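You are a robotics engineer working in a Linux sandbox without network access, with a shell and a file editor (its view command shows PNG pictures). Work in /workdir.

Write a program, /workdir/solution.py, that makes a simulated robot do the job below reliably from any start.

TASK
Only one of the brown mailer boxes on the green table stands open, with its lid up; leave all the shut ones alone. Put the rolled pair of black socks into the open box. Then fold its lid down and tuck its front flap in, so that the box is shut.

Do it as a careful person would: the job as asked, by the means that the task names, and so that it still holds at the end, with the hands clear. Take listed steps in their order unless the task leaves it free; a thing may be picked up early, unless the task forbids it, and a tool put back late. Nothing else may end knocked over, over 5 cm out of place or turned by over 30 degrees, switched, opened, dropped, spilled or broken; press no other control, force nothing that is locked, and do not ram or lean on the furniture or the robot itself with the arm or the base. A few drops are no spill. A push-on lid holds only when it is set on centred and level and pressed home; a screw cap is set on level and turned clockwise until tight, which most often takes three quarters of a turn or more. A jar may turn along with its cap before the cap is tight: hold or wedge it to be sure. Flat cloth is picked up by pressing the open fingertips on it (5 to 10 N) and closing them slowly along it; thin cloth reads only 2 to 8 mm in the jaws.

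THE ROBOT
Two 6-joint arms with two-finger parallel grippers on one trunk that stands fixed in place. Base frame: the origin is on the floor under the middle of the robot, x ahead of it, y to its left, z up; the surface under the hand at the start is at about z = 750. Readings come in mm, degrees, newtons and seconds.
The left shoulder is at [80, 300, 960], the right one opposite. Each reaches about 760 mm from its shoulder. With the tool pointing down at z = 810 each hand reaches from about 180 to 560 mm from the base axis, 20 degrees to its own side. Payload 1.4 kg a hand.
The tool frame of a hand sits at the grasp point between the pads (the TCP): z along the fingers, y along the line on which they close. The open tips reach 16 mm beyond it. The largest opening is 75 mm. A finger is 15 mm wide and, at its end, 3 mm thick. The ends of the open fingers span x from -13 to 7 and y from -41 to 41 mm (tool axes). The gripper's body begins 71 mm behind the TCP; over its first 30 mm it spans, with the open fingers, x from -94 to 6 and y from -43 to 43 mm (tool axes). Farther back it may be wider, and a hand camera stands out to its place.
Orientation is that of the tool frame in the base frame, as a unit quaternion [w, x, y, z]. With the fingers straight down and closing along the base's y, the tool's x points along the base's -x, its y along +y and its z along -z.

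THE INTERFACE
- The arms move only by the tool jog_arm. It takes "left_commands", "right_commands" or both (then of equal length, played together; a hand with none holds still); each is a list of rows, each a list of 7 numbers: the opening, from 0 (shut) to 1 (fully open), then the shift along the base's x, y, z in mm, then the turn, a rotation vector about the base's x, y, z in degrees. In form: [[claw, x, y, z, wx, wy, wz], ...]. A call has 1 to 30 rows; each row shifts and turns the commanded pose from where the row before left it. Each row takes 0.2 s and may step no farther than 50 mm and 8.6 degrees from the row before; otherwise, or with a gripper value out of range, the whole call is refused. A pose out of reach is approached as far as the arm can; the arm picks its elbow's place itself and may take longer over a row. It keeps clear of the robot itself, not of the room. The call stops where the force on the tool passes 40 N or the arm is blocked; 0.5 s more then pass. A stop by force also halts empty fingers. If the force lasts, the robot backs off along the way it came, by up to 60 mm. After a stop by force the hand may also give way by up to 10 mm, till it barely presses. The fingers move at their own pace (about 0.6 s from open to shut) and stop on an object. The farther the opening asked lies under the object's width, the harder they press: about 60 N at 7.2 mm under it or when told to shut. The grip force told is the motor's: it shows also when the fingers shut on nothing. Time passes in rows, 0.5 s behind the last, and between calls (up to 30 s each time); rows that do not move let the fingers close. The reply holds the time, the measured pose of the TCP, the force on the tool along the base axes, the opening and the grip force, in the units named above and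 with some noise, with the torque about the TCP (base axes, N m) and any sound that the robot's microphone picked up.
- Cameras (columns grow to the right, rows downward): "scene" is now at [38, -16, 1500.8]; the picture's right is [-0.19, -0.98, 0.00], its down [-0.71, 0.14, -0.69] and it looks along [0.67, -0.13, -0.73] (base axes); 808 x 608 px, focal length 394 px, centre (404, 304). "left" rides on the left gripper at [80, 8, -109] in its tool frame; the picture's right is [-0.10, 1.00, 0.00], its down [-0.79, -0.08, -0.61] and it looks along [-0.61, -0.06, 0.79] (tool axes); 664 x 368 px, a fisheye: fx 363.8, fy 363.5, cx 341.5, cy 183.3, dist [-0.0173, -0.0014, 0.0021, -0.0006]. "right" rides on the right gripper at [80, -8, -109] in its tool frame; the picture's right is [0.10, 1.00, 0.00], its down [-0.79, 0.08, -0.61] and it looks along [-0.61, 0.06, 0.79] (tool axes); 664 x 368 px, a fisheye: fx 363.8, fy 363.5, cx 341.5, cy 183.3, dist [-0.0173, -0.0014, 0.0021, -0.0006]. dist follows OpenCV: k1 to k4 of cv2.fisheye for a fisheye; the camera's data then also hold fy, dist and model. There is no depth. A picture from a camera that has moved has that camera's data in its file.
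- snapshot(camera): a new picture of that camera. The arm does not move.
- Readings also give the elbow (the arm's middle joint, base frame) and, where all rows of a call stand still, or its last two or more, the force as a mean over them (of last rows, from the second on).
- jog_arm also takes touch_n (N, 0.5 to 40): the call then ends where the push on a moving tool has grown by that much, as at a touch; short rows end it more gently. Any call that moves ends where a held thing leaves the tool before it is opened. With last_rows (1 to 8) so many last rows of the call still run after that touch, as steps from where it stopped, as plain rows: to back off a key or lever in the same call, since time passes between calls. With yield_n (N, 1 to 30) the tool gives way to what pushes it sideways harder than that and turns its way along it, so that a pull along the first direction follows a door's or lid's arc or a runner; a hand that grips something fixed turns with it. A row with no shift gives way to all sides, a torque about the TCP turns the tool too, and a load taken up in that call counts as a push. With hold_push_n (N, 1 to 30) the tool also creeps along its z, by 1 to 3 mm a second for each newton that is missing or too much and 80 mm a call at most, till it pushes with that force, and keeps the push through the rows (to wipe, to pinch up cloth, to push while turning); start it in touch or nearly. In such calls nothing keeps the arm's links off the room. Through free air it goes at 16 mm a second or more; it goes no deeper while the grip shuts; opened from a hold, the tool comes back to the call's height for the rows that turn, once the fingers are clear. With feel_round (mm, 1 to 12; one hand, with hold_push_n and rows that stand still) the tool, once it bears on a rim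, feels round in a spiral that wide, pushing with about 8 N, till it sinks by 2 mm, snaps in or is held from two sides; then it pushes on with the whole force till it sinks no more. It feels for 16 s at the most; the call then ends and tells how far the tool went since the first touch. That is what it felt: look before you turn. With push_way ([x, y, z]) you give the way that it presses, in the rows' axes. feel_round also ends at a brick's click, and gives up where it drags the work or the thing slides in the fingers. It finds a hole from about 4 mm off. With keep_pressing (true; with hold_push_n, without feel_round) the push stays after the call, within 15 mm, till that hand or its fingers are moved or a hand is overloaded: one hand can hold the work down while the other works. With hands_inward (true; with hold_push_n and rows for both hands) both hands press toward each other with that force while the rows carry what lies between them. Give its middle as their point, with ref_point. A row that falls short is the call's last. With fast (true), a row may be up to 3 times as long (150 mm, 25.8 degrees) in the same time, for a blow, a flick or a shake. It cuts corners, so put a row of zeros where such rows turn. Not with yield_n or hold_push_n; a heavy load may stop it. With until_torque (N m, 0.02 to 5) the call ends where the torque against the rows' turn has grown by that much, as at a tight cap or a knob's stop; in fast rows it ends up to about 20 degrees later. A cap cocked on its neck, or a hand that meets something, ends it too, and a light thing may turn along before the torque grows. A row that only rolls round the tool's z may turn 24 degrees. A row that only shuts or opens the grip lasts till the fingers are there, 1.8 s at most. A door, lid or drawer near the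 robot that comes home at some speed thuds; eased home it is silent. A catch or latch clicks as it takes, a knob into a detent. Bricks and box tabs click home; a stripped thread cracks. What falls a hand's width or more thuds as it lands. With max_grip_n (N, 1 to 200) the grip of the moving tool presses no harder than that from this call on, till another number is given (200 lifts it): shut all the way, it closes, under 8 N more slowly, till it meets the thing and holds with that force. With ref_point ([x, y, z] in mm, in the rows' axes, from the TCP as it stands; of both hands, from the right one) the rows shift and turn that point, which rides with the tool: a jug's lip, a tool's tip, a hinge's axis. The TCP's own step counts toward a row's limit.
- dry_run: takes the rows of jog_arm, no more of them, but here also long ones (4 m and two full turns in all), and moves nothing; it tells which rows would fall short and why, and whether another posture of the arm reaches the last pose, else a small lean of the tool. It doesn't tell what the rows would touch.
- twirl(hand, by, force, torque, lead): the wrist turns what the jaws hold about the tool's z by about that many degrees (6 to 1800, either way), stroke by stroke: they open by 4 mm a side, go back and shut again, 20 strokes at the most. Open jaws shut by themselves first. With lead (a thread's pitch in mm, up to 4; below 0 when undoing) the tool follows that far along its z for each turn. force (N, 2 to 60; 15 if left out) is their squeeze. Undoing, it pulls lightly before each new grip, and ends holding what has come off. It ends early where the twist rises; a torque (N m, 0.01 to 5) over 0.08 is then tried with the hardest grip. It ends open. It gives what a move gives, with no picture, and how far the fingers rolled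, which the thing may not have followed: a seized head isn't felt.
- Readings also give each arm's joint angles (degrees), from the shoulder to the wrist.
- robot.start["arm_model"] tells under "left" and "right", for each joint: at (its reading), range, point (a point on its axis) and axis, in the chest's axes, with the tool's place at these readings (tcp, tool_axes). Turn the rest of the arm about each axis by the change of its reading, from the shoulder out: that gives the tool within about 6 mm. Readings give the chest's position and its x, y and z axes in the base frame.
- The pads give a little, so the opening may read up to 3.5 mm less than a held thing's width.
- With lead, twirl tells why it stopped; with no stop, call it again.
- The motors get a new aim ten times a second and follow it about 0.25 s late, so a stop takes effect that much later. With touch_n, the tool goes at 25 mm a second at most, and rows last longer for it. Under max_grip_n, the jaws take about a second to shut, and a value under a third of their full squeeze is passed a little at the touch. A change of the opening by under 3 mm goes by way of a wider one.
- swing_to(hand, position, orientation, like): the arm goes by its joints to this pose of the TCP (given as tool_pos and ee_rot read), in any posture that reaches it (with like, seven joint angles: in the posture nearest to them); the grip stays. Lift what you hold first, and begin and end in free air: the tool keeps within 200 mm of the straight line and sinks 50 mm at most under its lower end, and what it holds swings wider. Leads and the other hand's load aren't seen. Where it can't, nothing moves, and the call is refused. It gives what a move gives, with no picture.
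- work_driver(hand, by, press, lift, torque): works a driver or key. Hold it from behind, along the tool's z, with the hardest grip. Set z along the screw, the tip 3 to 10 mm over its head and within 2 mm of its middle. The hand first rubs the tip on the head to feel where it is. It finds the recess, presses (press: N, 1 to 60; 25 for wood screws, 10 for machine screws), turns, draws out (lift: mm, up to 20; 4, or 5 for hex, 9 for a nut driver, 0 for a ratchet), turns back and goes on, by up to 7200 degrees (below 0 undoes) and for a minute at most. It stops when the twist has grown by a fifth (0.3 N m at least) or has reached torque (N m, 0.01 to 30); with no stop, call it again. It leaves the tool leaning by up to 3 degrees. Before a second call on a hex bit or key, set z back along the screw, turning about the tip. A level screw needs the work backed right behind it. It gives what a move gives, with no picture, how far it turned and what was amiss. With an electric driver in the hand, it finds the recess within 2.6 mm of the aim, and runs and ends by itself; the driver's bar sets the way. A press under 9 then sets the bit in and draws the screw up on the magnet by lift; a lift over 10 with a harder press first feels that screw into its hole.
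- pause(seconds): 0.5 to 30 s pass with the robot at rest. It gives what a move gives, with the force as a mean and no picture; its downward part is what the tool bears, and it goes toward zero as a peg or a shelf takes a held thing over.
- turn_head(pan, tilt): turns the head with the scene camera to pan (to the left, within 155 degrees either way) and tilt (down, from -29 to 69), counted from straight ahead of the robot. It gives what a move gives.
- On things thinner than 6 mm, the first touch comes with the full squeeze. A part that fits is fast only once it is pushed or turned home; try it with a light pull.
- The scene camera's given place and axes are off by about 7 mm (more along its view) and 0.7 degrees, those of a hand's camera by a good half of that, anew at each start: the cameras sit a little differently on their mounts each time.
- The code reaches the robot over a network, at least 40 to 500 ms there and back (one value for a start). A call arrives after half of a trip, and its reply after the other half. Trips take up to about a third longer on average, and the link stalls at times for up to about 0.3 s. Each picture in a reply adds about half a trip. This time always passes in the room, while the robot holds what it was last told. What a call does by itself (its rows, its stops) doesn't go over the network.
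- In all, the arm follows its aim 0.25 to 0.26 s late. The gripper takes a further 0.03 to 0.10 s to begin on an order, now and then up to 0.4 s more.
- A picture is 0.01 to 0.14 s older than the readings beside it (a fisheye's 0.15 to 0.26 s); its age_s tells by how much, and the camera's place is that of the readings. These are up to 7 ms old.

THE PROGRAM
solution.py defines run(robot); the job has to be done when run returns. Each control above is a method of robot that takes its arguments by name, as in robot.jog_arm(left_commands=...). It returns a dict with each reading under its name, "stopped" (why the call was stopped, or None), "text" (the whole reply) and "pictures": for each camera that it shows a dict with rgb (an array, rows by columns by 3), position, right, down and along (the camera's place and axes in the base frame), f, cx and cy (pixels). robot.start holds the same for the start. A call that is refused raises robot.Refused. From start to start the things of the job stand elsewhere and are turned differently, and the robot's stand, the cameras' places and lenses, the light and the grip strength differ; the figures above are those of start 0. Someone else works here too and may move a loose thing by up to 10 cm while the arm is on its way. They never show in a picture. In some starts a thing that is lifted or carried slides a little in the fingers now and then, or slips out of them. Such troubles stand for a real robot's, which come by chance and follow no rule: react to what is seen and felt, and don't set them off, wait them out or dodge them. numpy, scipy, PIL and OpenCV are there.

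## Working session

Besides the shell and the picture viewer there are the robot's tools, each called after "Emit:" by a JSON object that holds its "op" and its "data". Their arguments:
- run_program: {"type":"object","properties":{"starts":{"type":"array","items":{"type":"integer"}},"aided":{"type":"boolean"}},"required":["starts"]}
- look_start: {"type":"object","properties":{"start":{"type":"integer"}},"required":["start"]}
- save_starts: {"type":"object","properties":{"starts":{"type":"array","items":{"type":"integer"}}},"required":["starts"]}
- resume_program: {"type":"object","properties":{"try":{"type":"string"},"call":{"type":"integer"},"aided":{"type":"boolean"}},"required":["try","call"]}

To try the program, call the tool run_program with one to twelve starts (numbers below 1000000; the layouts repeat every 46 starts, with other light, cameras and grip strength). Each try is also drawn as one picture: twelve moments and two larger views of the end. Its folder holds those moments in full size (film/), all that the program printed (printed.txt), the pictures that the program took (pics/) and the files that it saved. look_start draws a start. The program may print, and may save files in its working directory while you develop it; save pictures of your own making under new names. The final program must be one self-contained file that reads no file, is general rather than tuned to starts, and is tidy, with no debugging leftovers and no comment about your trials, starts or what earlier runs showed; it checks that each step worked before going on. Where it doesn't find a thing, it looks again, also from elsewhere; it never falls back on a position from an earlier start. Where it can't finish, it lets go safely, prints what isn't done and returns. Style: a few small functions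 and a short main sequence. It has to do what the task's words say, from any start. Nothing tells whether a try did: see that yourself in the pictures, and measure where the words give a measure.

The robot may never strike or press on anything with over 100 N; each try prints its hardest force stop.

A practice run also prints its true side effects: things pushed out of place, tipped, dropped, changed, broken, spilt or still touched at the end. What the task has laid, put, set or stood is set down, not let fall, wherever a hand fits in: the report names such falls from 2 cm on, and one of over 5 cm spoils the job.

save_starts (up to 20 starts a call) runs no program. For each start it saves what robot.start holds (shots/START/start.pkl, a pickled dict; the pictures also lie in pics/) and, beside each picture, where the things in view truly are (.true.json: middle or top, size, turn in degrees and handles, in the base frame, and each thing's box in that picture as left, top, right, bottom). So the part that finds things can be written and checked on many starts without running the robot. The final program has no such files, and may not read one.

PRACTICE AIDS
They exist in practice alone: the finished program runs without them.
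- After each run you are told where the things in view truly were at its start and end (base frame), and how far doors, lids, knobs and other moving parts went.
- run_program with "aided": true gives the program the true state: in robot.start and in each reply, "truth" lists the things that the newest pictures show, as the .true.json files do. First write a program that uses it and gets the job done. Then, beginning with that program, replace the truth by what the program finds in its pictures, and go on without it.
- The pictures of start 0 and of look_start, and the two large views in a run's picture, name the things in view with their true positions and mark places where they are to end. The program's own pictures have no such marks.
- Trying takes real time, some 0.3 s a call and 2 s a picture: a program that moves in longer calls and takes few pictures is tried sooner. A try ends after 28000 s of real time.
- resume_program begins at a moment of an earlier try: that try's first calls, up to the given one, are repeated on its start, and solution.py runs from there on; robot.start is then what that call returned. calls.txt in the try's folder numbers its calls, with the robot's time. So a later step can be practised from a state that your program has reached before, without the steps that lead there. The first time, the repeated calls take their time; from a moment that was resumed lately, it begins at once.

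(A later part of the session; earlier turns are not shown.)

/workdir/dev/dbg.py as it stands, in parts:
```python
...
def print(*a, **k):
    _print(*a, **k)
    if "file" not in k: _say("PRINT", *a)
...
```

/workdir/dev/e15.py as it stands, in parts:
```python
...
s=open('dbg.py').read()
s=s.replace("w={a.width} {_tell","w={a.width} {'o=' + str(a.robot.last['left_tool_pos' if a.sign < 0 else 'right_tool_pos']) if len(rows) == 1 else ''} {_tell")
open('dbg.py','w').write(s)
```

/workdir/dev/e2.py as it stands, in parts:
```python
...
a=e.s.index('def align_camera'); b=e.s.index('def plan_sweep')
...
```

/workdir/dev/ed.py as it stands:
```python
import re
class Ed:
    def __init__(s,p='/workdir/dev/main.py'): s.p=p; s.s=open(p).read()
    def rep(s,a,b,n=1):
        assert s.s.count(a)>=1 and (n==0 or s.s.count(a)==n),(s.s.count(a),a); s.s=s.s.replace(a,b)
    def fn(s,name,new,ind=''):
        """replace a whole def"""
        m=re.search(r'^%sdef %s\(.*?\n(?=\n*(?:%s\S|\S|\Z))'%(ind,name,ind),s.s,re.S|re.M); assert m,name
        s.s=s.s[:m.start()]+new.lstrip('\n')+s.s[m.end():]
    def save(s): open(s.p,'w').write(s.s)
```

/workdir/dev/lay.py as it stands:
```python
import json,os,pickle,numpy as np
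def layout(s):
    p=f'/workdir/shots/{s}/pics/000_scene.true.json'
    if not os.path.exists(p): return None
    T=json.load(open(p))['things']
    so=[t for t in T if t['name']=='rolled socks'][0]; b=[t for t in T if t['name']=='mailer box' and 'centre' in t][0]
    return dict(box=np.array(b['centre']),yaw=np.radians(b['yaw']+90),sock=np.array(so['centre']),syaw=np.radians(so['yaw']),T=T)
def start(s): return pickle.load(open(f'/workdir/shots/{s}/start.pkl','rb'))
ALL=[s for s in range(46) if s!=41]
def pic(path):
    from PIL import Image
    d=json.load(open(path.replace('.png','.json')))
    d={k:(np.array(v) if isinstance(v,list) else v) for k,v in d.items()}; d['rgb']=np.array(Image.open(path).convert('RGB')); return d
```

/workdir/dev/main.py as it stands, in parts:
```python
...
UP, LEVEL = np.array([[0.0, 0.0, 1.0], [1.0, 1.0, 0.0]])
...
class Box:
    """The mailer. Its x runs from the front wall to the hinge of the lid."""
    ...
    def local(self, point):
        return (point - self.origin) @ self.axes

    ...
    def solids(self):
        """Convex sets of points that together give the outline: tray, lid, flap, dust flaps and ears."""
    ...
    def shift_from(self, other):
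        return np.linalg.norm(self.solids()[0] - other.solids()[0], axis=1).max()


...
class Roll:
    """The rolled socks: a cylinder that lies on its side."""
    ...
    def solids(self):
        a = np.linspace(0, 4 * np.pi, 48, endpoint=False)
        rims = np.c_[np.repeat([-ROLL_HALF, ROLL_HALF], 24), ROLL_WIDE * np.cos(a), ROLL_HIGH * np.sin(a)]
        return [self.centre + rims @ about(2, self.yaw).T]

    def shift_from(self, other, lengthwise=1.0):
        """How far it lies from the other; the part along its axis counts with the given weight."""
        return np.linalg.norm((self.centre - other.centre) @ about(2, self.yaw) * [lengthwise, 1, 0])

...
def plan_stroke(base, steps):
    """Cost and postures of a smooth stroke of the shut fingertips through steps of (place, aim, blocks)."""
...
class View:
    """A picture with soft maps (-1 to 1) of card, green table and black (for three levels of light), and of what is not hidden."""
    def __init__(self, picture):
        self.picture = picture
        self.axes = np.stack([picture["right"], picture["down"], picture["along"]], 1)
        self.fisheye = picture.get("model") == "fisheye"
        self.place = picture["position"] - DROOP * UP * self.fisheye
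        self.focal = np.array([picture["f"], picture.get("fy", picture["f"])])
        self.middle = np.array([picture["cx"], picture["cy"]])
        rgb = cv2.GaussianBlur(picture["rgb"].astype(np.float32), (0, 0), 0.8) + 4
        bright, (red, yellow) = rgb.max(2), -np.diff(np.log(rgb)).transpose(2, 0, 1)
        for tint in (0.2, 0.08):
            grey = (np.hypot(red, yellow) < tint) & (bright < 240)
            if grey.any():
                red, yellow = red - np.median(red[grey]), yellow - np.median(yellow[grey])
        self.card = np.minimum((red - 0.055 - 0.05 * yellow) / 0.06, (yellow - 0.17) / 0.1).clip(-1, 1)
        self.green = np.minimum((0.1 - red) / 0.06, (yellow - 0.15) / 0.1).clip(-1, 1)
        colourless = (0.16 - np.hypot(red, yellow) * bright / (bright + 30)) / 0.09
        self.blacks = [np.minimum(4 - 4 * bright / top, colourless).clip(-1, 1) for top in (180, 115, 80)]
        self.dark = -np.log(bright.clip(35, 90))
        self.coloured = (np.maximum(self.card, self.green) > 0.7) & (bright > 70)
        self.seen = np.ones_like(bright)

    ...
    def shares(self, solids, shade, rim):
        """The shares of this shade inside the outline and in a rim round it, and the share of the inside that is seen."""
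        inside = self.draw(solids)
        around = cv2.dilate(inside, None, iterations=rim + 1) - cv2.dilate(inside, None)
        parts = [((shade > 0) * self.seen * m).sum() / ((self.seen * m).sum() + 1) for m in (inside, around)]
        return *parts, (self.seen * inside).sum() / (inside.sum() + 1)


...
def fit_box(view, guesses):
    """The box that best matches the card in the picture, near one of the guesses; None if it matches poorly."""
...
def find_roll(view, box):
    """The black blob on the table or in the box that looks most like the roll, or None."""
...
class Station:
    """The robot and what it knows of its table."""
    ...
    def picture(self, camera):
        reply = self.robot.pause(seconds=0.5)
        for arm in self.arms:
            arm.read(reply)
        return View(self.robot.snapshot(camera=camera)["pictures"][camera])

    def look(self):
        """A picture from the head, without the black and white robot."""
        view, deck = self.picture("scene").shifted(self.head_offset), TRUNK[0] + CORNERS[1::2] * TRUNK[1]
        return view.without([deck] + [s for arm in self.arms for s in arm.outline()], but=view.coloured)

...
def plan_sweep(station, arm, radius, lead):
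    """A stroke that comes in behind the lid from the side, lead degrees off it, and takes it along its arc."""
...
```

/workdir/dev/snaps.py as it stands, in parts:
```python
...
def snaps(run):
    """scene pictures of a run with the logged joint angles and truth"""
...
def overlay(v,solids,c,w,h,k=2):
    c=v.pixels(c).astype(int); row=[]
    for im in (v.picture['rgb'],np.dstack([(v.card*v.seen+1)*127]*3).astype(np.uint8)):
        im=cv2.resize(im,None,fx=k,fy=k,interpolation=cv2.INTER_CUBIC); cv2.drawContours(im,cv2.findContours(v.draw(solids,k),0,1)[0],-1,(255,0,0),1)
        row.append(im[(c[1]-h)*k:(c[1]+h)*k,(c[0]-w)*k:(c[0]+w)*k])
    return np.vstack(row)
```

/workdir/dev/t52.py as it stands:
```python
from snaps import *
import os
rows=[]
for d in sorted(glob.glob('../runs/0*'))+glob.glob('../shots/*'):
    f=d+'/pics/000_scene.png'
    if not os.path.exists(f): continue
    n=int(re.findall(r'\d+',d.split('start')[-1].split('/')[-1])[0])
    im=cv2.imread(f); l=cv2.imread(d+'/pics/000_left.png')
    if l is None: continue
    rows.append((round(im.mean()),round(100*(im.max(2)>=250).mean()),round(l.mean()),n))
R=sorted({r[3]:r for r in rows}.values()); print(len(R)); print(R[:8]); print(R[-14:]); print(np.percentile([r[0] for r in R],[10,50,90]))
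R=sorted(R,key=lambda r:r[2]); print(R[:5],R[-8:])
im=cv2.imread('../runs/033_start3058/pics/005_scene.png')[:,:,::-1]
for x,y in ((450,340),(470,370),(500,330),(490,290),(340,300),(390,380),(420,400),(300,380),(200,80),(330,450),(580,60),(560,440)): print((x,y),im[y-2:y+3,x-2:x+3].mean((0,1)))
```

Emit:
{"op": "save_starts", "data": {"starts": [5082,5083,5084,5085,5086,5087,5088,5089,5090,5091,5092,5093,5094,5095,5096,5097,5098,5099,5100,5102]}}

```text
shots/5082: start.pkl, pics/000_scene.true.json, pics/000_right.true.json, pics/000_left.true.json
shots/5083: start.pkl, pics/000_scene.true.json, pics/000_right.true.json, pics/000_left.true.json
shots/5084: start.pkl, pics/000_scene.true.json, pics/000_right.true.json, pics/000_left.true.json
shots/5085: start.pkl, pics/000_scene.true.json, pics/000_right.true.json, pics/000_left.true.json
shots/5086: start.pkl, pics/000_scene.true.json, pics/000_right.true.json, pics/000_left.true.json
shots/5087: start.pkl, pics/000_scene.true.json, pics/000_right.true.json, pics/000_left.true.json
shots/5088: start.pkl, pics/000_scene.true.json, pics/000_right.true.json, pics/000_left.true.json
shots/5089: start.pkl, pics/000_scene.true.json, pics/000_right.true.json, pics/000_left.true.json
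shots/5090: start.pkl, pics/000_scene.true.json, pics/000_right.true.json, pics/000_left.true.json
shots/5091: start.pkl, pics/000_scene.true.json, pics/000_right.true.json, pics/000_left.true.json
shots/5092: start.pkl, pics/000_scene.true.json, pics/000_right.true.json, pics/000_left.true.json
shots/5093: start.pkl, pics/000_scene.true.json, pics/000_right.true.json, pics/000_left.true.json
shots/5094: start.pkl, pics/000_scene.true.json, pics/000_right.true.json, pics/000_left.true.json
shots/5095: start.pkl, pics/000_scene.true.json, pics/000_right.true.json, pics/000_left.true.json
shots/5096: start.pkl, pics/000_scene.true.json, pics/000_right.true.json, pics/000_left.true.json
shots/5097: start.pkl, pics/000_scene.true.json, pics/000_right.true.json, pics/000_left.true.json
shots/5098: start.pkl, pics/000_scene.true.json, pics/000_right.true.json, pics/000_left.true.json
shots/5099: start.pkl, pics/000_scene.true.json, pics/000_right.true.json, pics/000_left.true.json
shots/5100: start.pkl, pics/000_scene.true.json, pics/000_right.true.json, pics/000_left.true.json
shots/5102: start.pkl, pics/000_scene.true.json, pics/000_right.true.json, pics/000_left.true.json
```

Emit:
{"op": "save_starts", "data": {"starts": [5103,5104,5105,5106,5107,5108,5109,5110,5111,5112,5113,5114,5115,5116,5117,5118,5119,5120,5121,5122]}}

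```text
shots/5103: start.pkl, pics/000_scene.true.json, pics/000_right.true.json, pics/000_left.true.json
shots/5104: start.pkl, pics/000_scene.true.json, pics/000_right.true.json, pics/000_left.true.json
shots/5105: start.pkl, pics/000_scene.true.json, pics/000_right.true.json, pics/000_left.true.json
shots/5106: start.pkl, pics/000_scene.true.json, pics/000_right.true.json, pics/000_left.true.json
shots/5107: start.pkl, pics/000_scene.true.json, pics/000_right.true.json, pics/000_left.true.json
shots/5108: start.pkl, pics/000_scene.true.json, pics/000_right.true.json, pics/000_left.true.json
shots/5109: start.pkl, pics/000_scene.true.json, pics/000_right.true.json, pics/000_left.true.json
shots/5110: start.pkl, pics/000_scene.true.json, pics/000_right.true.json, pics/000_left.true.json
shots/5111: start.pkl, pics/000_scene.true.json, pics/000_right.true.json, pics/000_left.true.json
shots/5112: start.pkl, pics/000_scene.true.json, pics/000_right.true.json, pics/000_left.true.json
shots/5113: start.pkl, pics/000_scene.true.json, pics/000_right.true.json, pics/000_left.true.json
shots/5114: start.pkl, pics/000_scene.true.json, pics/000_right.true.json, pics/000_left.true.json
shots/5115: start.pkl, pics/000_scene.true.json, pics/000_right.true.json, pics/000_left.true.json
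shots/5116: start.pkl, pics/000_scene.true.json, pics/000_right.true.json, pics/000_left.true.json
shots/5117: start.pkl, pics/000_scene.true.json, pics/000_right.true.json, pics/000_left.true.json
shots/5118: start.pkl, pics/000_scene.true.json, pics/000_right.true.json, pics/000_left.true.json
shots/5119: start.pkl, pics/000_scene.true.json, pics/000_right.true.json, pics/000_left.true.json
shots/5120: start.pkl, pics/000_scene.true.json, pics/000_right.true.json, pics/000_left.true.json
shots/5121: start.pkl, pics/000_scene.true.json, pics/000_right.true.json, pics/000_left.true.json
shots/5122: start.pkl, pics/000_scene.true.json, pics/000_right.true.json, pics/000_left.true.json
```

```bash
cd /workdir/dev; python t52.py | head -5; cat > t53.py <<'E'
"""find box and roll on saved start pictures: t53.py GAIN starts..."""
import sys,os,main
from snaps import *
class Fake:
    def __init__(s,n,gain):
        s.start=start(n); p=s.start['pictures']['scene']; p['rgb']=(p['rgb']*gain).clip(0,255).astype(np.uint8)
    def pause(s,**k): return s.start
    def snapshot(s,**k): return s.start
gain=float(sys.argv[1]); S=list(map(int,sys.argv[2:])) or sorted(int(d) for d in os.listdir('../shots') if int(d)>60)
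guesses = [Box(*g) for g in product(range(250, 900, 60), range(-600, 601, 60), np.radians(range(-80, 81, 20)))]
for n in S:
    if not os.path.exists(f'../shots/{n}'): continue
    try: L=layout(n)
    except IndexError: L=layout(n%46)
    st=Station(Fake(n,gain)); v=st.look(); b=fit_box(v,guesses); T=Box(*L['box'][:2],L['yaw'])
    r=find_roll(v,b or T)
    print(n,n%46,round(v.picture['rgb'].mean()),'box',b and round(b.shift_from(T)),(100*np.array(v.shares((b or T).solids(),v.card,5))).round(),'roll',r and round(np.linalg.norm((r.centre-L['sock'])[:2])),'rel',r and b and round(np.linalg.norm((r.centre-L['sock']-b.origin+T.origin)[:2])),'seen',round(100*v.shares(Roll(*L['sock'],L['syaw']).solids(),v.card,3)[2]),flush=True)
E
(python t53.py 1 $(seq 5001 5060) > o1.txt 2>&1 &) ; python t53.py 1 $(seq 5061 5122) 3058 > o2.txt 2>&1; sleep 10; cat o1.txt o2.txt > o.txt; wc -l o.txt; grep None o.txt; sort -k5 -n o.txt | tail -6
```

```text
223
[(87, 0, 87, 5035), (89, 0, 82, 5014), (93, 0, 86, 5122), (95, 0, 88, 5079), (96, 0, 94, 5046), (98, 0, 86, 5067), (98, 0, 91, 23), (99, 0, 77, 1001)]
[(139, 1, 108, 54), (139, 1, 108, 2032), (139, 15, 84, 3), (141, 6, 109, 3056), (143, 2, 104, 3066), (145, 13, 112, 21), (147, 8, 116, 1036), (147, 12, 118, 5064), (149, 10, 104, 5038), (149, 19, 80, 5020), (151, 16, 102, 51), (154, 14, 102, 5120), (154, 20, 96, 5065), (187, 41, 84, 3058)]
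[105. 119. 135.]
[(117, 0, 69, 10), (111, 1, 74, 5066), (115, 1, 76, 2), (99, 0, 77, 1001), (105, 0, 77, 1018)] [(126, 0, 119, 64), (126, 0, 119, 5036), (127, 0, 119, 9), (110, 0, 120, 5110), (124, 1, 122, 5025), (129, 1, 122, 3065), (136, 1, 124, 5018), (129, 0, 139, 5078)]
120 o.txt
3058 22 187 box None [84. 28. 78.] roll 13 rel None seen 100
5027 13 118 box 23 [100.  27. 100.] roll 10 rel 15 seen 100
5062 2 102 box 23 [100.  35. 100.] roll 20 rel 6 seen 100
5068 8 105 box 24 [98. 28. 80.] roll 27 rel 4 seen 100
5107 1 126 box 26 [100.  30. 100.] roll 43 rel 18 seen 100
5038 24 149 box 29 [ 99.  25. 100.] roll 29 rel 3 seen 100
5070 10 132 box 29 [ 99.  32. 100.] roll 35 rel 9 seen 100
```

```bash
cd /workdir/dev; cp main.py v6.py; cat > t54.py <<'E'
"""all logged head pictures of debug runs at another exposure: t54.py MEAN run..."""
import sys
import snaps as S
from snaps import *
from scipy.optimize import brentq
target=float(sys.argv[1]); _pic=S.pic
for run in sorted(sum([glob.glob('../runs/'+r+'*') for r in sys.argv[2:]],[])):
    im=_pic(run+'/pics/000_scene.png')['rgb']; g=brentq(lambda g:(im*g).clip(0,255).mean()-target,0.2,8) if target else 1
    def pic2(f):
        p=_pic(f); p['rgb']=((p['rgb']*g).clip(0,255)+np.random.normal(0,2,im.shape)*(g>1)).clip(0,255).astype(np.uint8); return p
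    S.pic=pic2; out=[]; done=set()
    for f,v,T in snaps(run):
        if 'box' not in T or 'lid' not in T: continue
        t=Box(T['box'][0],T['box'][1],np.radians(T['box'][2]+90),T['lid'],T['flap'])
        key=(T['lid']>40,T['flap']>30,abs(t.local(T['sock'])[1])<170)
        if key in done: continue
        done.add(key)
        folds=[(80,90)] if key[0] else [(0, 80), (0, 105), (15, 90), (30, 90), (75, 90)] if key[1] else [(0, 0), (0, 20), (0, 50), (0, 80)]
        places = [(t.x + dx, t.y + dy, t.yaw + a) for dx, dy, a in product(*[range(-120, 121, 40)] * 2, (-0.3, 0, 0.3))]
        b=fit_box(v,[Box(*p,*fo) for p in places for fo in folds])
        s=f'{b.shift_from(t):.0f},{b.lid:.0f},{b.flap:.0f},{100*v.shares(b.solids(),v.card,5)[0]:.0f}%' if b else 'NONE'
        if key[0]:
            r=find_roll(v,b or t); s+=f" r{np.linalg.norm((r.centre-T['sock'])[:2]):.0f}" if r else ' rNONE'
        out.append(s)
    print(run[17:],f'x{g:.1f}',' | '.join(out),flush=True)
E
cat > e21.py <<'E'
from ed import *
e=Ed()
e.rep('''        self.card = np.minimum((red - 0.055 - 0.05 * yellow) / 0.06,''','''        clipped = rgb[..., 0] > 254  # overexposed card is redder than it reads
        self.card = np.minimum((red + 0.16 * clipped - 0.055 - 0.05 * yellow) / 0.06,''')
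e.save()
E
python e21.py; (python t54.py 0 025 > o1.txt 2>&1; python t54.py 65 025 > o3.txt 2>&1) & python t54.py 190 025 024 > o2.txt 2>&1; wait; cat o1.txt; echo; cat o2.txt; echo; cat o3.txt
```

```text
21 x1.0 14,81,84,100% r6 | 15,81,86,99% rNONE | 14,-0,83,100% | 14,0,-0,100%
25 x1.0 8,79,90,99% r9 | 9,79,89,100% rNONE | 8,-1,81,99% | 7,-0,1,99%
28 x1.0 13,81,102,100% r20 | 10,82,101,99% rNONE | 11,-1,82,100% | 13,-3,2,99%
29 x1.0 17,79,89,96% r21 | 17,79,87,95% rNONE | 12,0,79,98% | 14,-0,-3,96%
30 x1.0 13,79,90,100% r18 | 12,79,92,100% rNONE | 13,-1,81,100% | 11,-0,-1,100%
31 x1.0 17,81,85,100% r23 | 17,81,85,99% rNONE | 17,-0,84,100% | 15,0,2,100%
32 x1.0 18,79,89,100% r18 | 17,79,90,100% rNONE | 17,-2,79,100% | 18,-1,-1,100%
33 x1.0 9,80,97,100% r10 | 10,81,93,100% rNONE | 10,-1,80,100% | 11,3,5,100%

18 x1.8 7,80,85,98% r7 | 8,80,82,99% rNONE | 12,-2,80,91% | NONE
22 x1.7 11,80,97,94% r13 | 12,79,95,98% rNONE | NONE | NONE
23 x2.4 12,81,86,90% r5 | 10,80,88,96% rNONE | NONE | NONE
26 x1.6 28,80,85,96% r28 | 29,80,83,97% rNONE | 33,-2,111,93% | 35,2,-0,89%
34 x1.9 2,80,87,98% r2 | 4,80,89,99% rNONE | 7,-0,84,86% | NONE
37 x1.6 11,81,86,99% r23 | 11,81,84,99% rNONE | 10,-0,82,98% | 12,2,-1,87%
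39 x1.6 18,80,88,99% r30 | 18,80,88,99% rNONE | 17,-0,84,98% | 18,2,-1,97%
64 x1.7 6,80,90,96% r13 | 7,79,88,98% rNONE | NONE | NONE
21 x1.5 15,81,86,98% r6 | 15,81,91,99% rNONE | NONE | NONE
25 x1.7 8,79,88,99% r8 | 9,78,92,99% rNONE | 7,-3,103,96% | 7,-0,-0,95%
28 x1.9 13,81,101,98% r20 | 12,81,100,98% rNONE | 5,-3,109,96% | NONE
29 x1.9 17,79,88,88% r21 | 15,79,89,91% rNONE | NONE | NONE
30 x1.9 10,80,92,98% r18 | 11,79,92,99% rNONE | 9,-3,104,87% | 8,2,1,91%
31 x1.8 17,81,85,99% r21 | 18,81,86,99% rNONE | 21,1,83,98% | 21,-0,0,95%
32 x2.0 17,79,90,99% r20 | 17,79,88,99% rNONE | 17,-3,105,95% | 12,2,1,93%
33 x1.9 9,80,87,97% r12 | 8,80,88,98% rNONE | NONE | NONE

21 x0.4 14,81,85,100% r7 | 13,82,101,99% rNONE | 14,-0,83,100% | 14,-0,0,100%
25 x0.5 8,79,88,99% r9 | 10,78,91,100% rNONE | 8,-1,81,99% | 7,-0,0,99%
28 x0.5 13,81,101,100% r20 | 10,82,98,99% rNONE | 11,-1,81,100% | 13,-2,2,99%
29 x0.5 17,79,88,96% r21 | 17,79,89,94% rNONE | 13,0,78,98% | 14,1,-1,96%
30 x0.6 13,79,91,100% r17 | 11,80,91,99% rNONE | 12,-1,80,100% | 11,-1,-1,100%
31 x0.5 16,81,85,100% r23 | 17,81,85,99% rNONE | 16,-1,84,100% | 14,-0,3,100%
32 x0.6 18,79,88,100% r16 | 17,79,87,100% rNONE | 15,-2,80,100% | 19,-1,-1,100%
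33 x0.6 10,81,95,100% r10 | 10,81,91,100% rNONE | 10,-1,81,100% | 10,0,2,100%
```

```bash
cd /workdir/dev; sed -i "s/key=(T\['lid'\]>40,T\['flap'\]>30,abs(t.local(T\['sock'\])\[1\])<170)/key=(T['lid']>40,T['flap']>30,abs(t.local(T['sock'])[1])<170 and T['sock'][2]<800)/" t54.py; cat > t55.py <<'E'
from snaps import *
row=[]
for run,g in (('025_start21',1.5),('025_start29',1.9),('025_start33',1.9),('024_start22',1.7),('024_start23',2.4)):
    f,v,T=list(snaps('../runs/'+run))[-1]; p=pic(f); p['rgb']=(p['rgb']*g).clip(0,255).astype(np.uint8); v=View(p)
    t=Box(T['box'][0],T['box'][1],np.radians(T['box'][2]+90),T['lid'],T['flap'])
    row.append(overlay(v,t.solids(),t.origin+40*UP,130,105,1))
cv2.imwrite('/workdir/pics/a.png',np.hstack(row)[:,:,::-1])
E
python t55.py
```

```text
(no output)
```

View /workdir/pics/a.png

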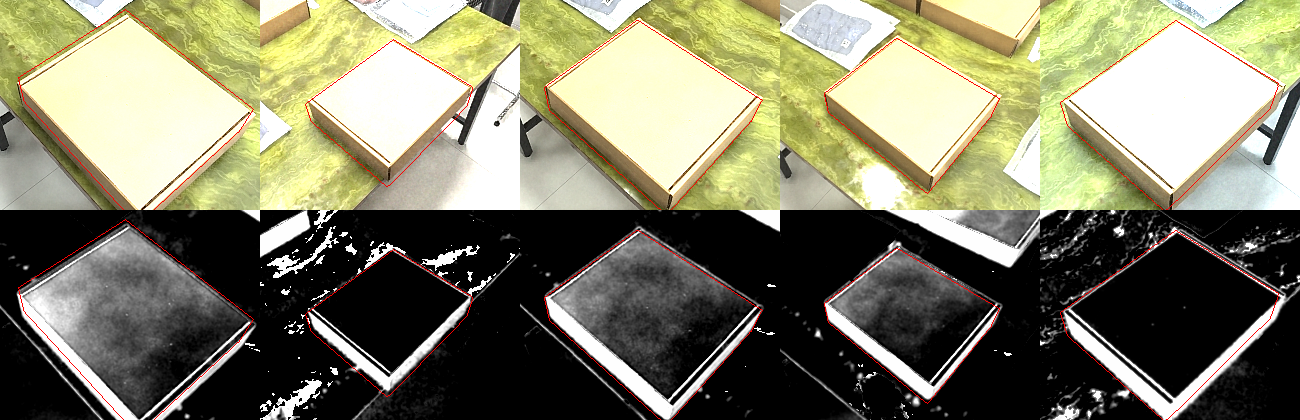

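```bash
cd /workdir/dev; cp v6.py main.py; cat > e21.py <<'E'
from ed import *
e=Ed()
e.rep('''        self.card = np.minimum((red - 0.055 - 0.05 * yellow) / 0.06, (yellow - 0.17) / 0.1).clip(-1, 1)
''','''        brown = np.minimum((red - 0.055 - 0.05 * yellow) / 0.06, (yellow - 0.17) / 0.1)
        bleached = ((222 - rgb[..., 2]) / 20).clip(0)  # overexposed card is pale yellow; plain white may be anything
        self.card = np.where(rgb[..., 0] > 254, bleached, brown).clip(-1, 1)
''')
e.rep('''        parts = [((shade > 0) * self.seen * m).sum() / ((self.seen * m).sum() + 1) for m in (inside, around)]
''','''        parts = [(self.seen * m)[hit].sum() / ((self.seen * m).sum() + 1) for m, hit in ((inside, shade >= 0), (around, shade > 0))]
''')
e.save()
E
python e21.py; (python t54.py 160 025 024 > o1.txt 2>&1) & python t54.py 190 025 024 > o2.txt 2>&1; wait; cat o1.txt; echo; cat o2.txt
```

```text
18 x1.4 7,80,86,99% r7 | 6,79,87,97% r7 | 10,-1,81,99% | 10,-1,-0,99%
22 x1.3 14,80,88,100% r13 | 14,79,89,97% r13 | 5,-3,93,98% | 6,2,0,97%
23 x1.8 11,80,87,100% r5 | 11,80,88,98% r14 | 14,0,76,100% | 14,-1,-1,100%
26 x1.2 28,80,85,97% r32 | 28,80,86,96% r23 | 28,-1,84,97% | 28,0,-2,96%
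34 x1.5 1,81,84,100% r2 | 2,80,85,98% r5 | 5,-1,81,100% | 7,-0,-1,98%
37 x1.2 11,81,84,100% r22 | 11,80,85,98% r10 | 12,-0,83,100% | 12,-1,-2,100%
39 x1.2 19,80,85,100% r29 | 19,80,86,98% r18 | 19,-0,80,100% | 19,3,-1,100%
64 x1.3 8,79,88,98% r15 | 7,79,87,96% r13 | 5,-0,89,95% | 3,1,0,92%
21 x1.1 14,81,84,100% r6 | 14,81,85,98% r10 | 15,-0,83,100% | 15,3,-3,99%
25 x1.3 9,80,88,99% r9 | 9,79,88,97% r5 | 8,-1,82,99% | 8,-0,1,99%
28 x1.4 14,81,100,99% r20 | 13,81,104,98% r14 | 11,-1,80,100% | 12,-2,1,99%
29 x1.4 17,79,88,95% r21 | 17,79,89,94% r22 | 12,0,81,93% | 11,0,-4,89%
30 x1.5 13,79,90,100% r18 | 13,79,87,98% r13 | 13,-3,99,100% | 12,-2,-2,99%
31 x1.3 16,81,85,100% r23 | 16,80,86,98% r11 | 16,-1,85,100% | 14,1,3,100%
32 x1.5 19,79,88,100% r20 | 21,79,88,98% r19 | 16,-2,82,100% | 18,-2,-1,100%
33 x1.5 9,80,84,100% r11 | 9,80,84,98% r14 | 9,-1,80,99% | 6,-0,-1,98%

18 x1.8 6,80,86,99% r9 | 6,80,86,97% r7 | 11,-2,105,97% | 10,-0,0,96%
22 x1.7 10,80,92,99% r14 | 11,79,93,97% r13 | 8,-3,82,97% | 15,4,10,96%
23 x2.4 11,80,86,99% r5 | 11,80,87,97% r14 | 13,0,86,98% | 13,0,1,97%
26 x1.6 29,80,83,96% r29 | 28,79,86,95% r21 | 33,-3,114,93% | 33,1,-3,90%
34 x1.9 4,80,90,99% r0 | 3,80,88,97% r6 | 7,0,80,97% | 6,-1,-0,97%
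37 x1.6 11,81,85,99% r23 | 11,80,87,97% r11 | 10,-0,83,98% | 12,1,-1,98%
39 x1.6 18,80,89,99% r32 | 18,80,89,97% r19 | 17,-1,84,98% | 18,2,-1,98%
64 x1.7 6,80,94,97% r11 | 7,79,92,96% r13 | 4,-1,92,94% | 3,-1,-4,94%
21 x1.5 15,81,85,99% r6 | 14,81,88,97% r9 | 14,-0,82,97% | 15,0,-0,96%
25 x1.7 8,79,90,99% r9 | 9,79,90,97% r5 | 8,-3,101,96% | 7,0,-0,95%
28 x1.9 13,81,102,98% r21 | 12,81,101,96% r16 | 9,-1,92,95% | 8,-0,-2,95%
29 x1.9 17,79,87,96% r22 | 18,79,87,94% r20 | 17,-0,85,95% | 20,0,0,93%
30 x1.9 9,80,92,98% r18 | 10,80,91,96% r14 | 9,-0,85,95% | 8,2,1,95%
31 x1.8 17,80,89,99% r22 | 17,80,87,97% r11 | 24,2,83,98% | 21,0,0,97%
32 x2.0 18,79,88,99% r21 | 21,79,87,97% r20 | 15,-0,85,94% | 15,4,8,93%
33 x1.9 8,80,88,99% r12 | 8,80,88,97% r14 | 12,-2,84,97% | 14,4,10,94%
```

```bash
cd /workdir/dev; cp main.py ../solution.py; (python t53.py 1 > o1.txt 2>&1) & python t53.py 1.5 $(seq 5001 5122) > o2.txt 2>&1; wait; for f in o1.txt o2.txt; do wc -l $f; grep None $f; sort -k5 -n $f | tail -3; done
```

```text
Still running in the background as job /tmp/bash_jobs.1000/bc6336d7b516 (pid 9975).
```

Emit:
{"op": "run_program", "data": {"starts": [3058,5078,5065,5035,5107]}}

```text
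start 3058: the program ran to its end; ended at 160 s after 73 calls; force stops 0; side effects: none; picture: runs/040_start3058/film.png
truly, at the start (base frame, mm): rolled socks middle [713.0, 151.0, 780.0], turned -112.0 degrees; mailer box top [540.0, -154.0, 753.0], turned -139.0 degrees; mailer box lid middle [623.0, -248.0, 979.0], turned to 79.9 degrees (shut 0.0, open 112.0); front flap middle [598.0, -220.0, 1166.0], turned to 90.0 degrees (shut 0.0, open 90.0); dust flap middle [476.0, -334.0, 971.0], turned to 0.0 degrees (shut 0.0, open 60.0); mailer box middle [541.0, -155.0, 792.0], turned -139.0 degrees; bagged grey top middle [274.0, -544.0, 783.0], turned -136.0 degrees; dust flap middle [727.0, -113.0, 971.0], turned to 0.0 degrees (shut 0.0, open 60.0); bagged black top middle [299.0, -559.0, 764.0], turned -137.0 degrees; bagged light blue top middle [252.0, -566.0, 798.0], turned -133.0 degrees; bagged rainbow top middle [264.0, -634.0, 815.0], turned -138.0 degrees
truly, at the end (base frame, mm): rolled socks middle [497.0, -121.0, 780.0]; mailer box lid middle [541.0, -155.0, 832.0], turned to -0.0 degrees (shut 0.0, open 112.0); front flap middle [443.0, -43.0, 793.0], turned to 0.1 degrees (shut 0.0, open 90.0); bagged light blue top middle [252.0, -566.0, 798.0], turned -133.0 degrees; bagged grey top middle [274.0, -544.0, 783.0], turned -136.0 degrees; bagged rainbow top middle [264.0, -634.0, 815.0], turned -138.0 degrees; bagged black top middle [299.0, -559.0, 764.0], turned -137.0 degrees; dust flap middle [417.0, -268.0, 798.0], turned to 1.0 degrees (shut 0.0, open 60.0); bagged orange sweatshirt middle [464.0, -718.0, 775.0], turned -138.0 degrees; bagged yellow top middle [440.0, -759.0, 797.0], turned -147.0 degrees
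truly, parts that move: mailer box lid turns from 0 (shut) to 112 (open) degrees: 79.9 at the start, -0 to 79.9 on the way, -0 at the end; front flap turns from 0 (shut) to 90 (open) degrees: 90 at the start, 0.1 to 90 on the way, 0.1 at the end; dust flap turns from 0 (shut) to 60 (open) degrees: 0 at the start, 0 to 0.2 on the way, 0.2 at the end; dust flap turns from 0 (shut) to 60 (open) degrees: 0 at the start, 0 to 0.2 on the way, 0.2 at the end; dust flap turns from 0 (shut) to 60 (open) degrees: 0 at the start, 0 to 1 on the way, 1 at the end; front flap turns from 0 (shut) to 90 (open) degrees: 90 at the start, 90 to 90 on the way, 90 at the end; front flap turns from 0 (shut) to 90 (open) degrees: 0 at the start, 0 to 0 on the way, 0 at the end; front flap turns from 0 (shut) to 90 (open) degrees: 90 at the start, 90 to 90 on the way, 90 at the end
The socks are in the box and the box is shut.

start 5078: the program ran to its end; ended at 197 s after 76 calls; force stops 1, the hardest at 40 N; side effects: none; picture: runs/040_start5078/film.png
truly, at the start (base frame, mm): rolled socks middle [773.0, 302.0, 780.0], turned -28.0 degrees; mailer box top [587.0, -78.0, 753.0], turned -135.0 degrees; mailer box lid middle [675.0, -166.0, 979.0], turned to 79.9 degrees (shut 0.0, open 112.0); front flap middle [649.0, -140.0, 1166.0], turned to 90.0 degrees (shut 0.0, open 90.0); bagged grey top middle [345.0, -473.0, 783.0], turned -136.0 degrees; bagged light blue top middle [323.0, -495.0, 798.0], turned -133.0 degrees; bagged black top middle [370.0, -488.0, 764.0], turned -137.0 degrees; dust flap middle [534.0, -261.0, 971.0], turned to 0.0 degrees (shut 0.0, open 60.0); bagged rainbow top middle [335.0, -563.0, 815.0], turned -138.0 degrees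; mailer box middle [588.0, -78.0, 792.0], turned -135.0 degrees; bagged orange sweatshirt middle [534.0, -647.0, 775.0], turned -138.0 degrees; bagged yellow top middle [510.0, -688.0, 797.0], turned -147.0 degrees
truly, at the end (base frame, mm): rolled socks middle [595.0, 1.0, 779.0]; mailer box lid middle [592.0, -80.0, 832.0], turned to -0.0 degrees (shut 0.0, open 112.0); front flap middle [488.0, 26.0, 793.0], turned to 0.1 degrees (shut 0.0, open 90.0); bagged light blue top middle [323.0, -495.0, 798.0], turned -133.0 degrees; bagged grey top middle [345.0, -473.0, 783.0], turned -136.0 degrees; bagged rainbow top middle [335.0, -563.0, 815.0], turned -138.0 degrees; bagged black top middle [370.0, -488.0, 764.0], turned -137.0 degrees; dust flap middle [474.0, -200.0, 798.0], turned to 1.0 degrees (shut 0.0, open 60.0); bagged yellow top middle [510.0, -688.0, 797.0], turned -147.0 degrees; bagged orange sweatshirt middle [534.0, -647.0, 775.0], turned -138.0 degrees
truly, parts that move: mailer box lid turns from 0 (shut) to 112 (open) degrees: 79.9 at the start, -0 to 79.9 on the way, -0 at the end; front flap turns from 0 (shut) to 90 (open) degrees: 90 at the start, 0.1 to 90 on the way, 0.1 at the end; dust flap turns from 0 (shut) to 60 (open) degrees: 0 at the start, 0 to 1 on the way, 1 at the end; dust flap turns from 0 (shut) to 60 (open) degrees: 0 at the start, 0 to 0.1 on the way, 0.1 at the end; dust flap turns from 0 (shut) to 60 (open) degrees: 0 at the start, 0 to 0.1 on the way, 0.1 at the end; front flap turns from 0 (shut) to 90 (open) degrees: 90 at the start, 90 to 90 on the way, 90 at the end; front flap turns from 0 (shut) to 90 (open) degrees: 0 at the start, 0 to 0 on the way, 0 at the end; front flap turns from 0 (shut) to 90 (open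) degrees: 89.9 at the start, 89.9 to 89.9 on the way, 89.9 at the end
The socks are in the box and the box is shut.

start 5065: the program ran to its end; ended at 167 s after 74 calls; force stops 0; side effects: none; picture: runs/040_start5065/film.png
truly, at the start (base frame, mm): rolled socks middle [619.0, 257.0, 780.0], turned 30.0 degrees; mailer box top [519.0, -75.0, 753.0], turned -136.0 degrees; mailer box lid middle [607.0, -164.0, 979.0], turned to 79.9 degrees (shut 0.0, open 112.0); front flap middle [580.0, -137.0, 1166.0], turned to 90.0 degrees (shut 0.0, open 90.0); dust flap middle [464.0, -258.0, 971.0], turned to 0.0 degrees (shut 0.0, open 60.0); bagged grey top middle [310.0, -509.0, 783.0], turned -136.0 degrees; bagged light blue top middle [288.0, -530.0, 798.0], turned -133.0 degrees; bagged black top middle [334.0, -524.0, 764.0], turned -137.0 degrees; bagged rainbow top middle [300.0, -599.0, 815.0], turned -138.0 degrees; mailer box middle [520.0, -76.0, 792.0], turned -136.0 degrees; bagged orange sweatshirt middle [499.0, -683.0, 775.0], turned -138.0 degrees
truly, at the end (base frame, mm): rolled socks middle [465.0, -47.0, 777.0]; mailer box lid middle [520.0, -76.0, 832.0], turned to -0.0 degrees (shut 0.0, open 112.0); front flap middle [416.0, 30.0, 793.0], turned to 0.1 degrees (shut 0.0, open 90.0); bagged light blue top middle [288.0, -530.0, 798.0], turned -133.0 degrees; bagged grey top middle [310.0, -509.0, 783.0], turned -136.0 degrees; bagged rainbow top middle [300.0, -599.0, 815.0], turned -138.0 degrees; bagged black top middle [334.0, -524.0, 764.0], turned -137.0 degrees; dust flap middle [402.0, -195.0, 798.0], turned to 0.9 degrees (shut 0.0, open 60.0); bagged yellow top middle [475.0, -724.0, 797.0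], turned -147.0 degrees; bagged orange sweatshirt middle [499.0, -683.0, 775.0], turned -138.0 degrees
truly, parts that move: mailer box lid turns from 0 (shut) to 112 (open) degrees: 79.9 at the start, -0 to 79.9 on the way, -0 at the end; front flap turns from 0 (shut) to 90 (open) degrees: 90 at the start, -0 to 90 on the way, 0.1 at the end; dust flap turns from 0 (shut) to 60 (open) degrees: 0 at the start, 0 to 0.9 on the way, 0.9 at the end; dust flap turns from 0 (shut) to 60 (open) degrees: 0 at the start, 0 to 0.3 on the way, 0.3 at the end; dust flap turns from 0 (shut) to 60 (open) degrees: 0 at the start, 0 to 0.2 on the way, 0.2 at the end; dust flap turns from 0 (shut) to 60 (open) degrees: 0.2 at the start, 0.2 to 0.3 on the way, 0.3 at the end; dust flap turns from 0 (shut) to 60 (open) degrees: 0.3 at the start, 0.3 to 0.9 on the way, 0.9 at the end; dust flap turns from 0 (shut) to 60 (open) degrees: 0.3 at the start, 0.3 to 0.9 on the way, 0.9 at the end
The socks are in the box and the box is shut.

start 5035: the program ran to its end; ended at 152 s after 70 calls; force stops 0; side effects: none; picture: runs/040_start5035/film.png
truly, at the start (base frame, mm): rolled socks middle [653.0, 198.0, 780.0], turned 125.0 degrees; mailer box top [484.0, -46.0, 753.0], turned -135.0 degrees; mailer box lid middle [573.0, -134.0, 979.0], turned to 79.9 degrees (shut 0.0, open 112.0); front flap middle [546.0, -108.0, 1166.0], turned to 90.0 degrees (shut 0.0, open 90.0); dust flap middle [431.0, -229.0, 971.0], turned to 0.0 degrees (shut 0.0, open 60.0); bagged grey top middle [310.0, -509.0, 783.0], turned -136.0 degrees; bagged light blue top middle [288.0, -530.0, 798.0], turned -133.0 degrees; bagged black top middle [334.0, -524.0, 764.0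], turned -137.0 degrees; bagged rainbow top middle [300.0, -599.0, 815.0], turned -138.0 degrees; mailer box middle [485.0, -47.0, 792.0], turned -135.0 degrees; dust flap middle [668.0, 7.0, 971.0], turned to 0.0 degrees (shut 0.0, open 60.0); bagged orange sweatshirt middle [499.0, -683.0, 775.0], turned -138.0 degrees
truly, at the end (base frame, mm): rolled socks middle [505.0, -99.0, 778.0]; mailer box lid middle [486.0, -47.0, 832.0], turned to -0.0 degrees (shut 0.0, open 112.0); front flap middle [381.0, 58.0, 793.0], turned to 0.1 degrees (shut 0.0, open 90.0); bagged light blue top middle [288.0, -530.0, 798.0], turned -133.0 degrees; bagged grey top middle [310.0, -509.0, 783.0], turned -136.0 degrees; bagged rainbow top middle [300.0, -599.0, 815.0], turned -138.0 degrees; bagged black top middle [334.0, -524.0, 764.0], turned -137.0 degrees; dust flap middle [369.0, -167.0, 798.0], turned to 0.7 degrees (shut 0.0, open 60.0); bagged yellow top middle [475.0, -724.0, 797.0], turned -147.0 degrees; bagged orange sweatshirt middle [499.0, -683.0, 775.0], turned -138.0 degrees
truly, parts that move: mailer box lid turns from 0 (shut) to 112 (open) degrees: 79.9 at the start, -0 to 79.9 on the way, -0 at the end; front flap turns from 0 (shut) to 90 (open) degrees: 90 at the start, -0 to 90 on the way, 0.1 at the end; dust flap turns from 0 (shut) to 60 (open) degrees: 0 at the start, 0 to 0.1 on the way, 0.1 at the end; dust flap turns from 0 (shut) to 60 (open) degrees: 0 at the start, 0 to 0 on the way, 0 at the end; dust flap turns from 0 (shut) to 60 (open) degrees: 0 at the start, 0 to 0.7 on the way, 0.7 at the end; dust flap turns from 0 (shut) to 60 (open) degrees: 0 at the start, 0 to 0.1 on the way, 0.1 at the end; dust flap turns from 0 (shut) to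 60 (open) degrees: 0.2 at the start, 0.2 to 0.7 on the way, 0.7 at the end; dust flap turns from 0 (shut) to 60 (open) degrees: 0.2 at the start, 0.2 to 0.7 on the way, 0.7 at the end
The socks are in the box and the box is shut.

start 5107: the program ran to its end; ended at 264 s after 113 calls; force stops 0; side effects: mailer tipped; mailer was pushed out of place; mailer wing r is still touched; mailer flap is still touched; picture: runs/040_start5107/film.png
truly, at the start (base frame, mm): rolled socks middle [677.0, 91.0, 780.0], turned 166.0 degrees; mailer box top [468.0, -100.0, 753.0], turned -135.0 degrees; mailer box lid middle [556.0, -189.0, 979.0], turned to 79.9 degrees (shut 0.0, open 112.0); front flap middle [530.0, -162.0, 1166.0], turned to 90.0 degrees (shut 0.0, open 90.0); dust flap middle [415.0, -284.0, 971.0], turned to 0.0 degrees (shut 0.0, open 60.0); bagged grey top middle [310.0, -580.0, 783.0], turned -136.0 degrees; bagged black top middle [334.0, -594.0, 764.0], turned -137.0 degrees; bagged light blue top middle [288.0, -601.0, 798.0], turned -133.0 degrees; bagged rainbow top middle [300.0, -669.0, 815.0], turned -138.0 degrees; mailer box middle [469.0, -101.0, 792.0], turned -135.0 degrees; bagged orange sweatshirt middle [499.0, -753.0, 775.0], turned -138.0 degrees; bagged yellow top middle [475.0, -795.0, 797.0], turned -147.0 degrees; dust flap middle [652.0, -47.0, 971.0], turned to 0.0 degrees (shut 0.0, open 60.0)
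truly, at the end (base frame, mm): rolled socks middle [166.0, 118.0, 608.0]; mailer box lid middle [271.0, 145.0, 909.0], turned to 72.4 degrees (shut 0.0, open 112.0); front flap middle [163.0, 263.0, 1012.0], turned to 95.1 degrees (shut 0.0, open 90.0); dust flap middle [154.0, 61.0, 876.0], turned to -40.0 degrees (shut 0.0, open 60.0); dust flap middle [390.0, 267.0, 891.0], turned to 1.9 degrees (shut 0.0, open 60.0); mailer box middle [304.0, 128.0, 701.0], turned -140.0 degrees
truly, parts that move: mailer box lid turns from 0 (shut) to 112 (open) degrees: 79.9 at the start, 72.3 to 79.9 on the way, 72.4 at the end; front flap turns from 0 (shut) to 90 (open) degrees: 90 at the start, 89.9 to 95.2 on the way, 95.1 at the end; dust flap turns from 0 (shut) to 60 (open) degrees: 0 at the start, 0 to 0.1 on the way, 0.1 at the end; dust flap turns from 0 (shut) to 60 (open) degrees: 0 at the start, 0 to 0.2 on the way, 0.2 at the end; dust flap turns from 0 (shut) to 60 (open) degrees: 0 at the start, 0 to 1.1 on the way, 1.1 at the end; dust flap turns from 0 (shut) to 60 (open) degrees: 0 at the start, 0 to 0 on the way, 0 at the end; dust flap turns from 0 (shut) to 60 (open) degrees: 0.1 at the start, 0.1 to 0.1 on the way, 0.1 at the end; dust flap turns from 0 (shut) to 60 (open) degrees: 0.3 at the start, 0.3 to 0.5 on the way, 0.5 at the end
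fold_lid: the lid has not come down
fold_lid: the lid has not come down
fold_lid: the lid has not come down
fold_lid: no hand can find a clear way
Not done: fold lid, tuck flap
```

```bash
cd /workdir/dev; cp main.py v7.py; cat /tmp/bash_jobs.1000/bc6336d7b516/stdout; ls ../runs/040_start5107/pics | grep png | tr '\n' ' '
```

```text
120 o1.txt
5107 1 126 box 26 [100.  30. 100.] roll 43 rel 18 seen 100
5038 24 149 box 29 [ 99.  25. 100.] roll 29 rel 3 seen 100
5070 10 132 box 29 [ 99.  32. 100.] roll 35 rel 9 seen 100
119 o2.txt
5107 1 173 box 24 [ 99.  26. 100.] roll 43 rel 21 seen 100
5038 24 195 box 28 [ 98.  25. 100.] roll 27 rel 3 seen 100
5070 10 181 box 29 [ 98.  32. 100.] roll 35 rel 9 seen 100
000_left.png 000_right.png 000_scene.png 002_scene.png 011_scene.png 013_scene.png 018_left.png 024_scene.png 029_left.png 035_scene.png 040_left.png 045_left.png 050_left.png 055_left.png 067_left.png 072_left.png 077_left.png 086_scene.png 089_scene.png 104_scene.png 106_scene.png 110_scene.png 115_scene.png 118_scene.png 121_scene.png 125_scene.png 128_scene.png 132_scene.png 136_scene.png 
```

View /workdir/runs/040_start5107/film.png

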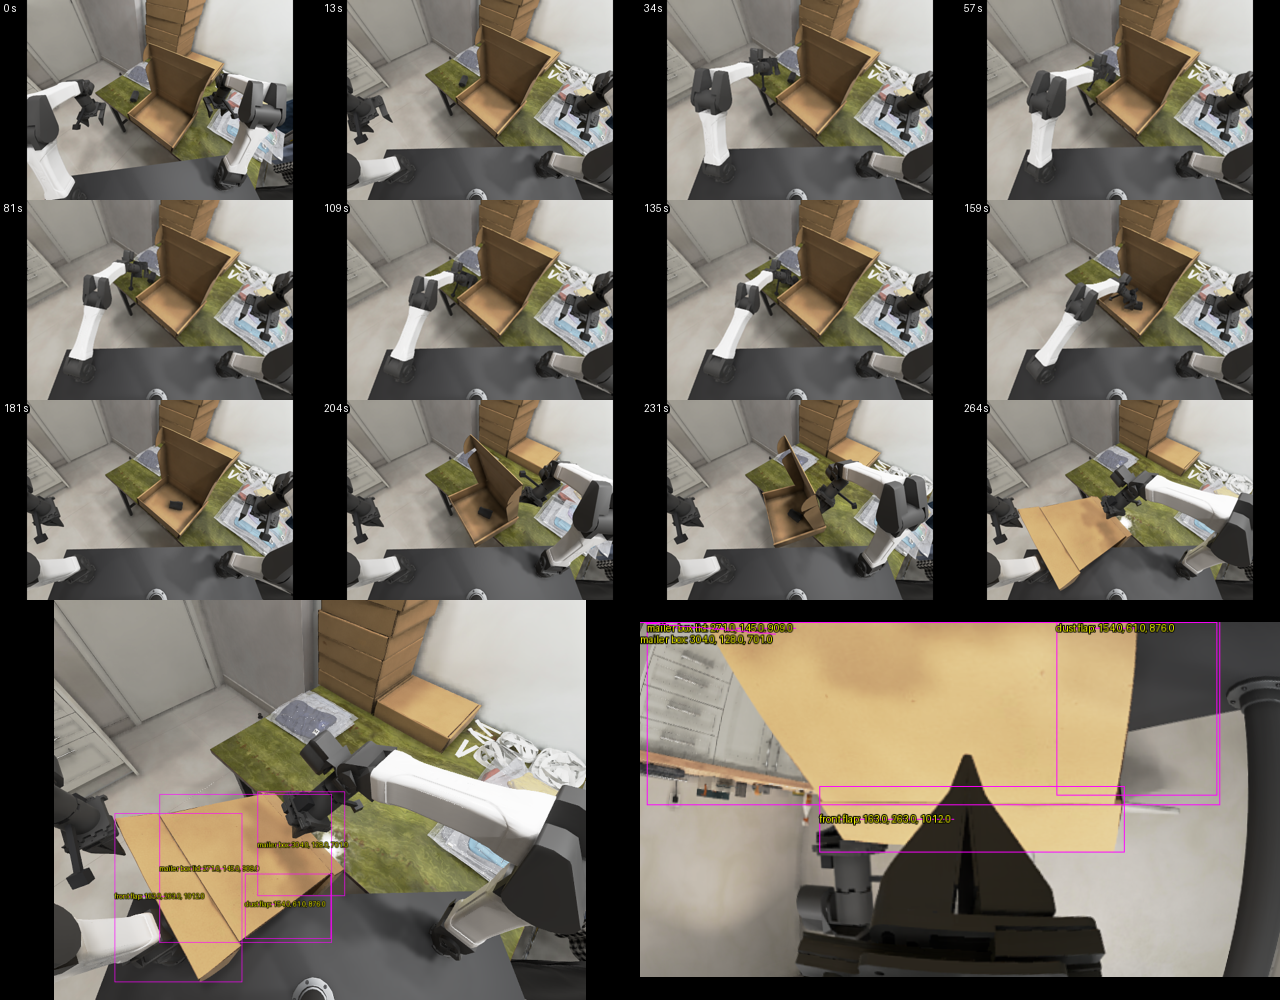

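```bash
cd /workdir/dev; sed -n 82,100p ../runs/040_start5107/calls.txt | tr '\n' ';'; ls ../runs/040_start5107; cat > t56.py <<'E'
from snaps import *
class Fake:
    def __init__(s,n): s.start=start(n)
def choice(n,d=(0,0)):
    L=layout(n); st=Station(Fake(n)); st.box=Box(*(L['box'][:2]+d),L['yaw'])
    out={}
    for arm in st.arms:
        for r in (140,190,250):
            out[arm.side[0]+str(r)]=min(round(plan_stroke(arm.base,plan_sweep(st,arm,r,lead)[2:3])[0],2) for lead in (12,20,28))
    return min(out,key=out.get),' '.join(f'{k}:{v}' for k,v in out.items() if v<5)
for d in (0,0),(20,10),(-15,0),(0,15),(0,-15): print(1,d,*choice(1,d))
from collections import defaultdict
D=defaultdict(list)
for n in ALL: D[choice(n)[0]].append(n)
print(dict(D))
E
python t56.py
```

```text
82 178.0 s pause;83 178.2 s snapshot;84 181.3 s pause;85 181.5 s snapshot;86 192.0 s jog_arm;87 193.1 s pause;88 193.3 s snapshot;89 200.3 s jog_arm;90 202.4 s pause;91 203.5 s pause;92 203.7 s snapshot;93 211.8 s jog_arm;94 213.0 s pause;95 213.1 s snapshot;96 220.3 s jog_arm;97 221.5 s pause;98 221.6 s snapshot;99 227.7 s jog_arm;100 229.8 s pause;calls.txt
film
film.png
pics
printed.txt
solution.py
1 (0, 0) r190 r140:0.25 r190:0.24 r250:0.27
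1 (20, 10) r190 r140:0.26 r190:0.23 r250:0.27
1 (-15, 0) r190 r140:0.25 r190:0.24 r250:0.27
1 (0, 15) r190 r140:0.26 r190:0.23 r250:0.27
1 (0, -15) r140 r140:0.26 r190:0.26 r250:0.29
{'r140': [0, 3, 5, 7, 8, 9, 10, 11, 14, 15, 16, 18, 19, 22, 24, 25, 26, 27, 28, 30, 31, 32, 33, 34, 36, 37, 40, 42, 44], 'r190': [1, 6, 12, 20, 21, 38, 39, 43], 'l190': [2, 4, 45], 'l140': [13, 17, 23, 29, 35]}
```

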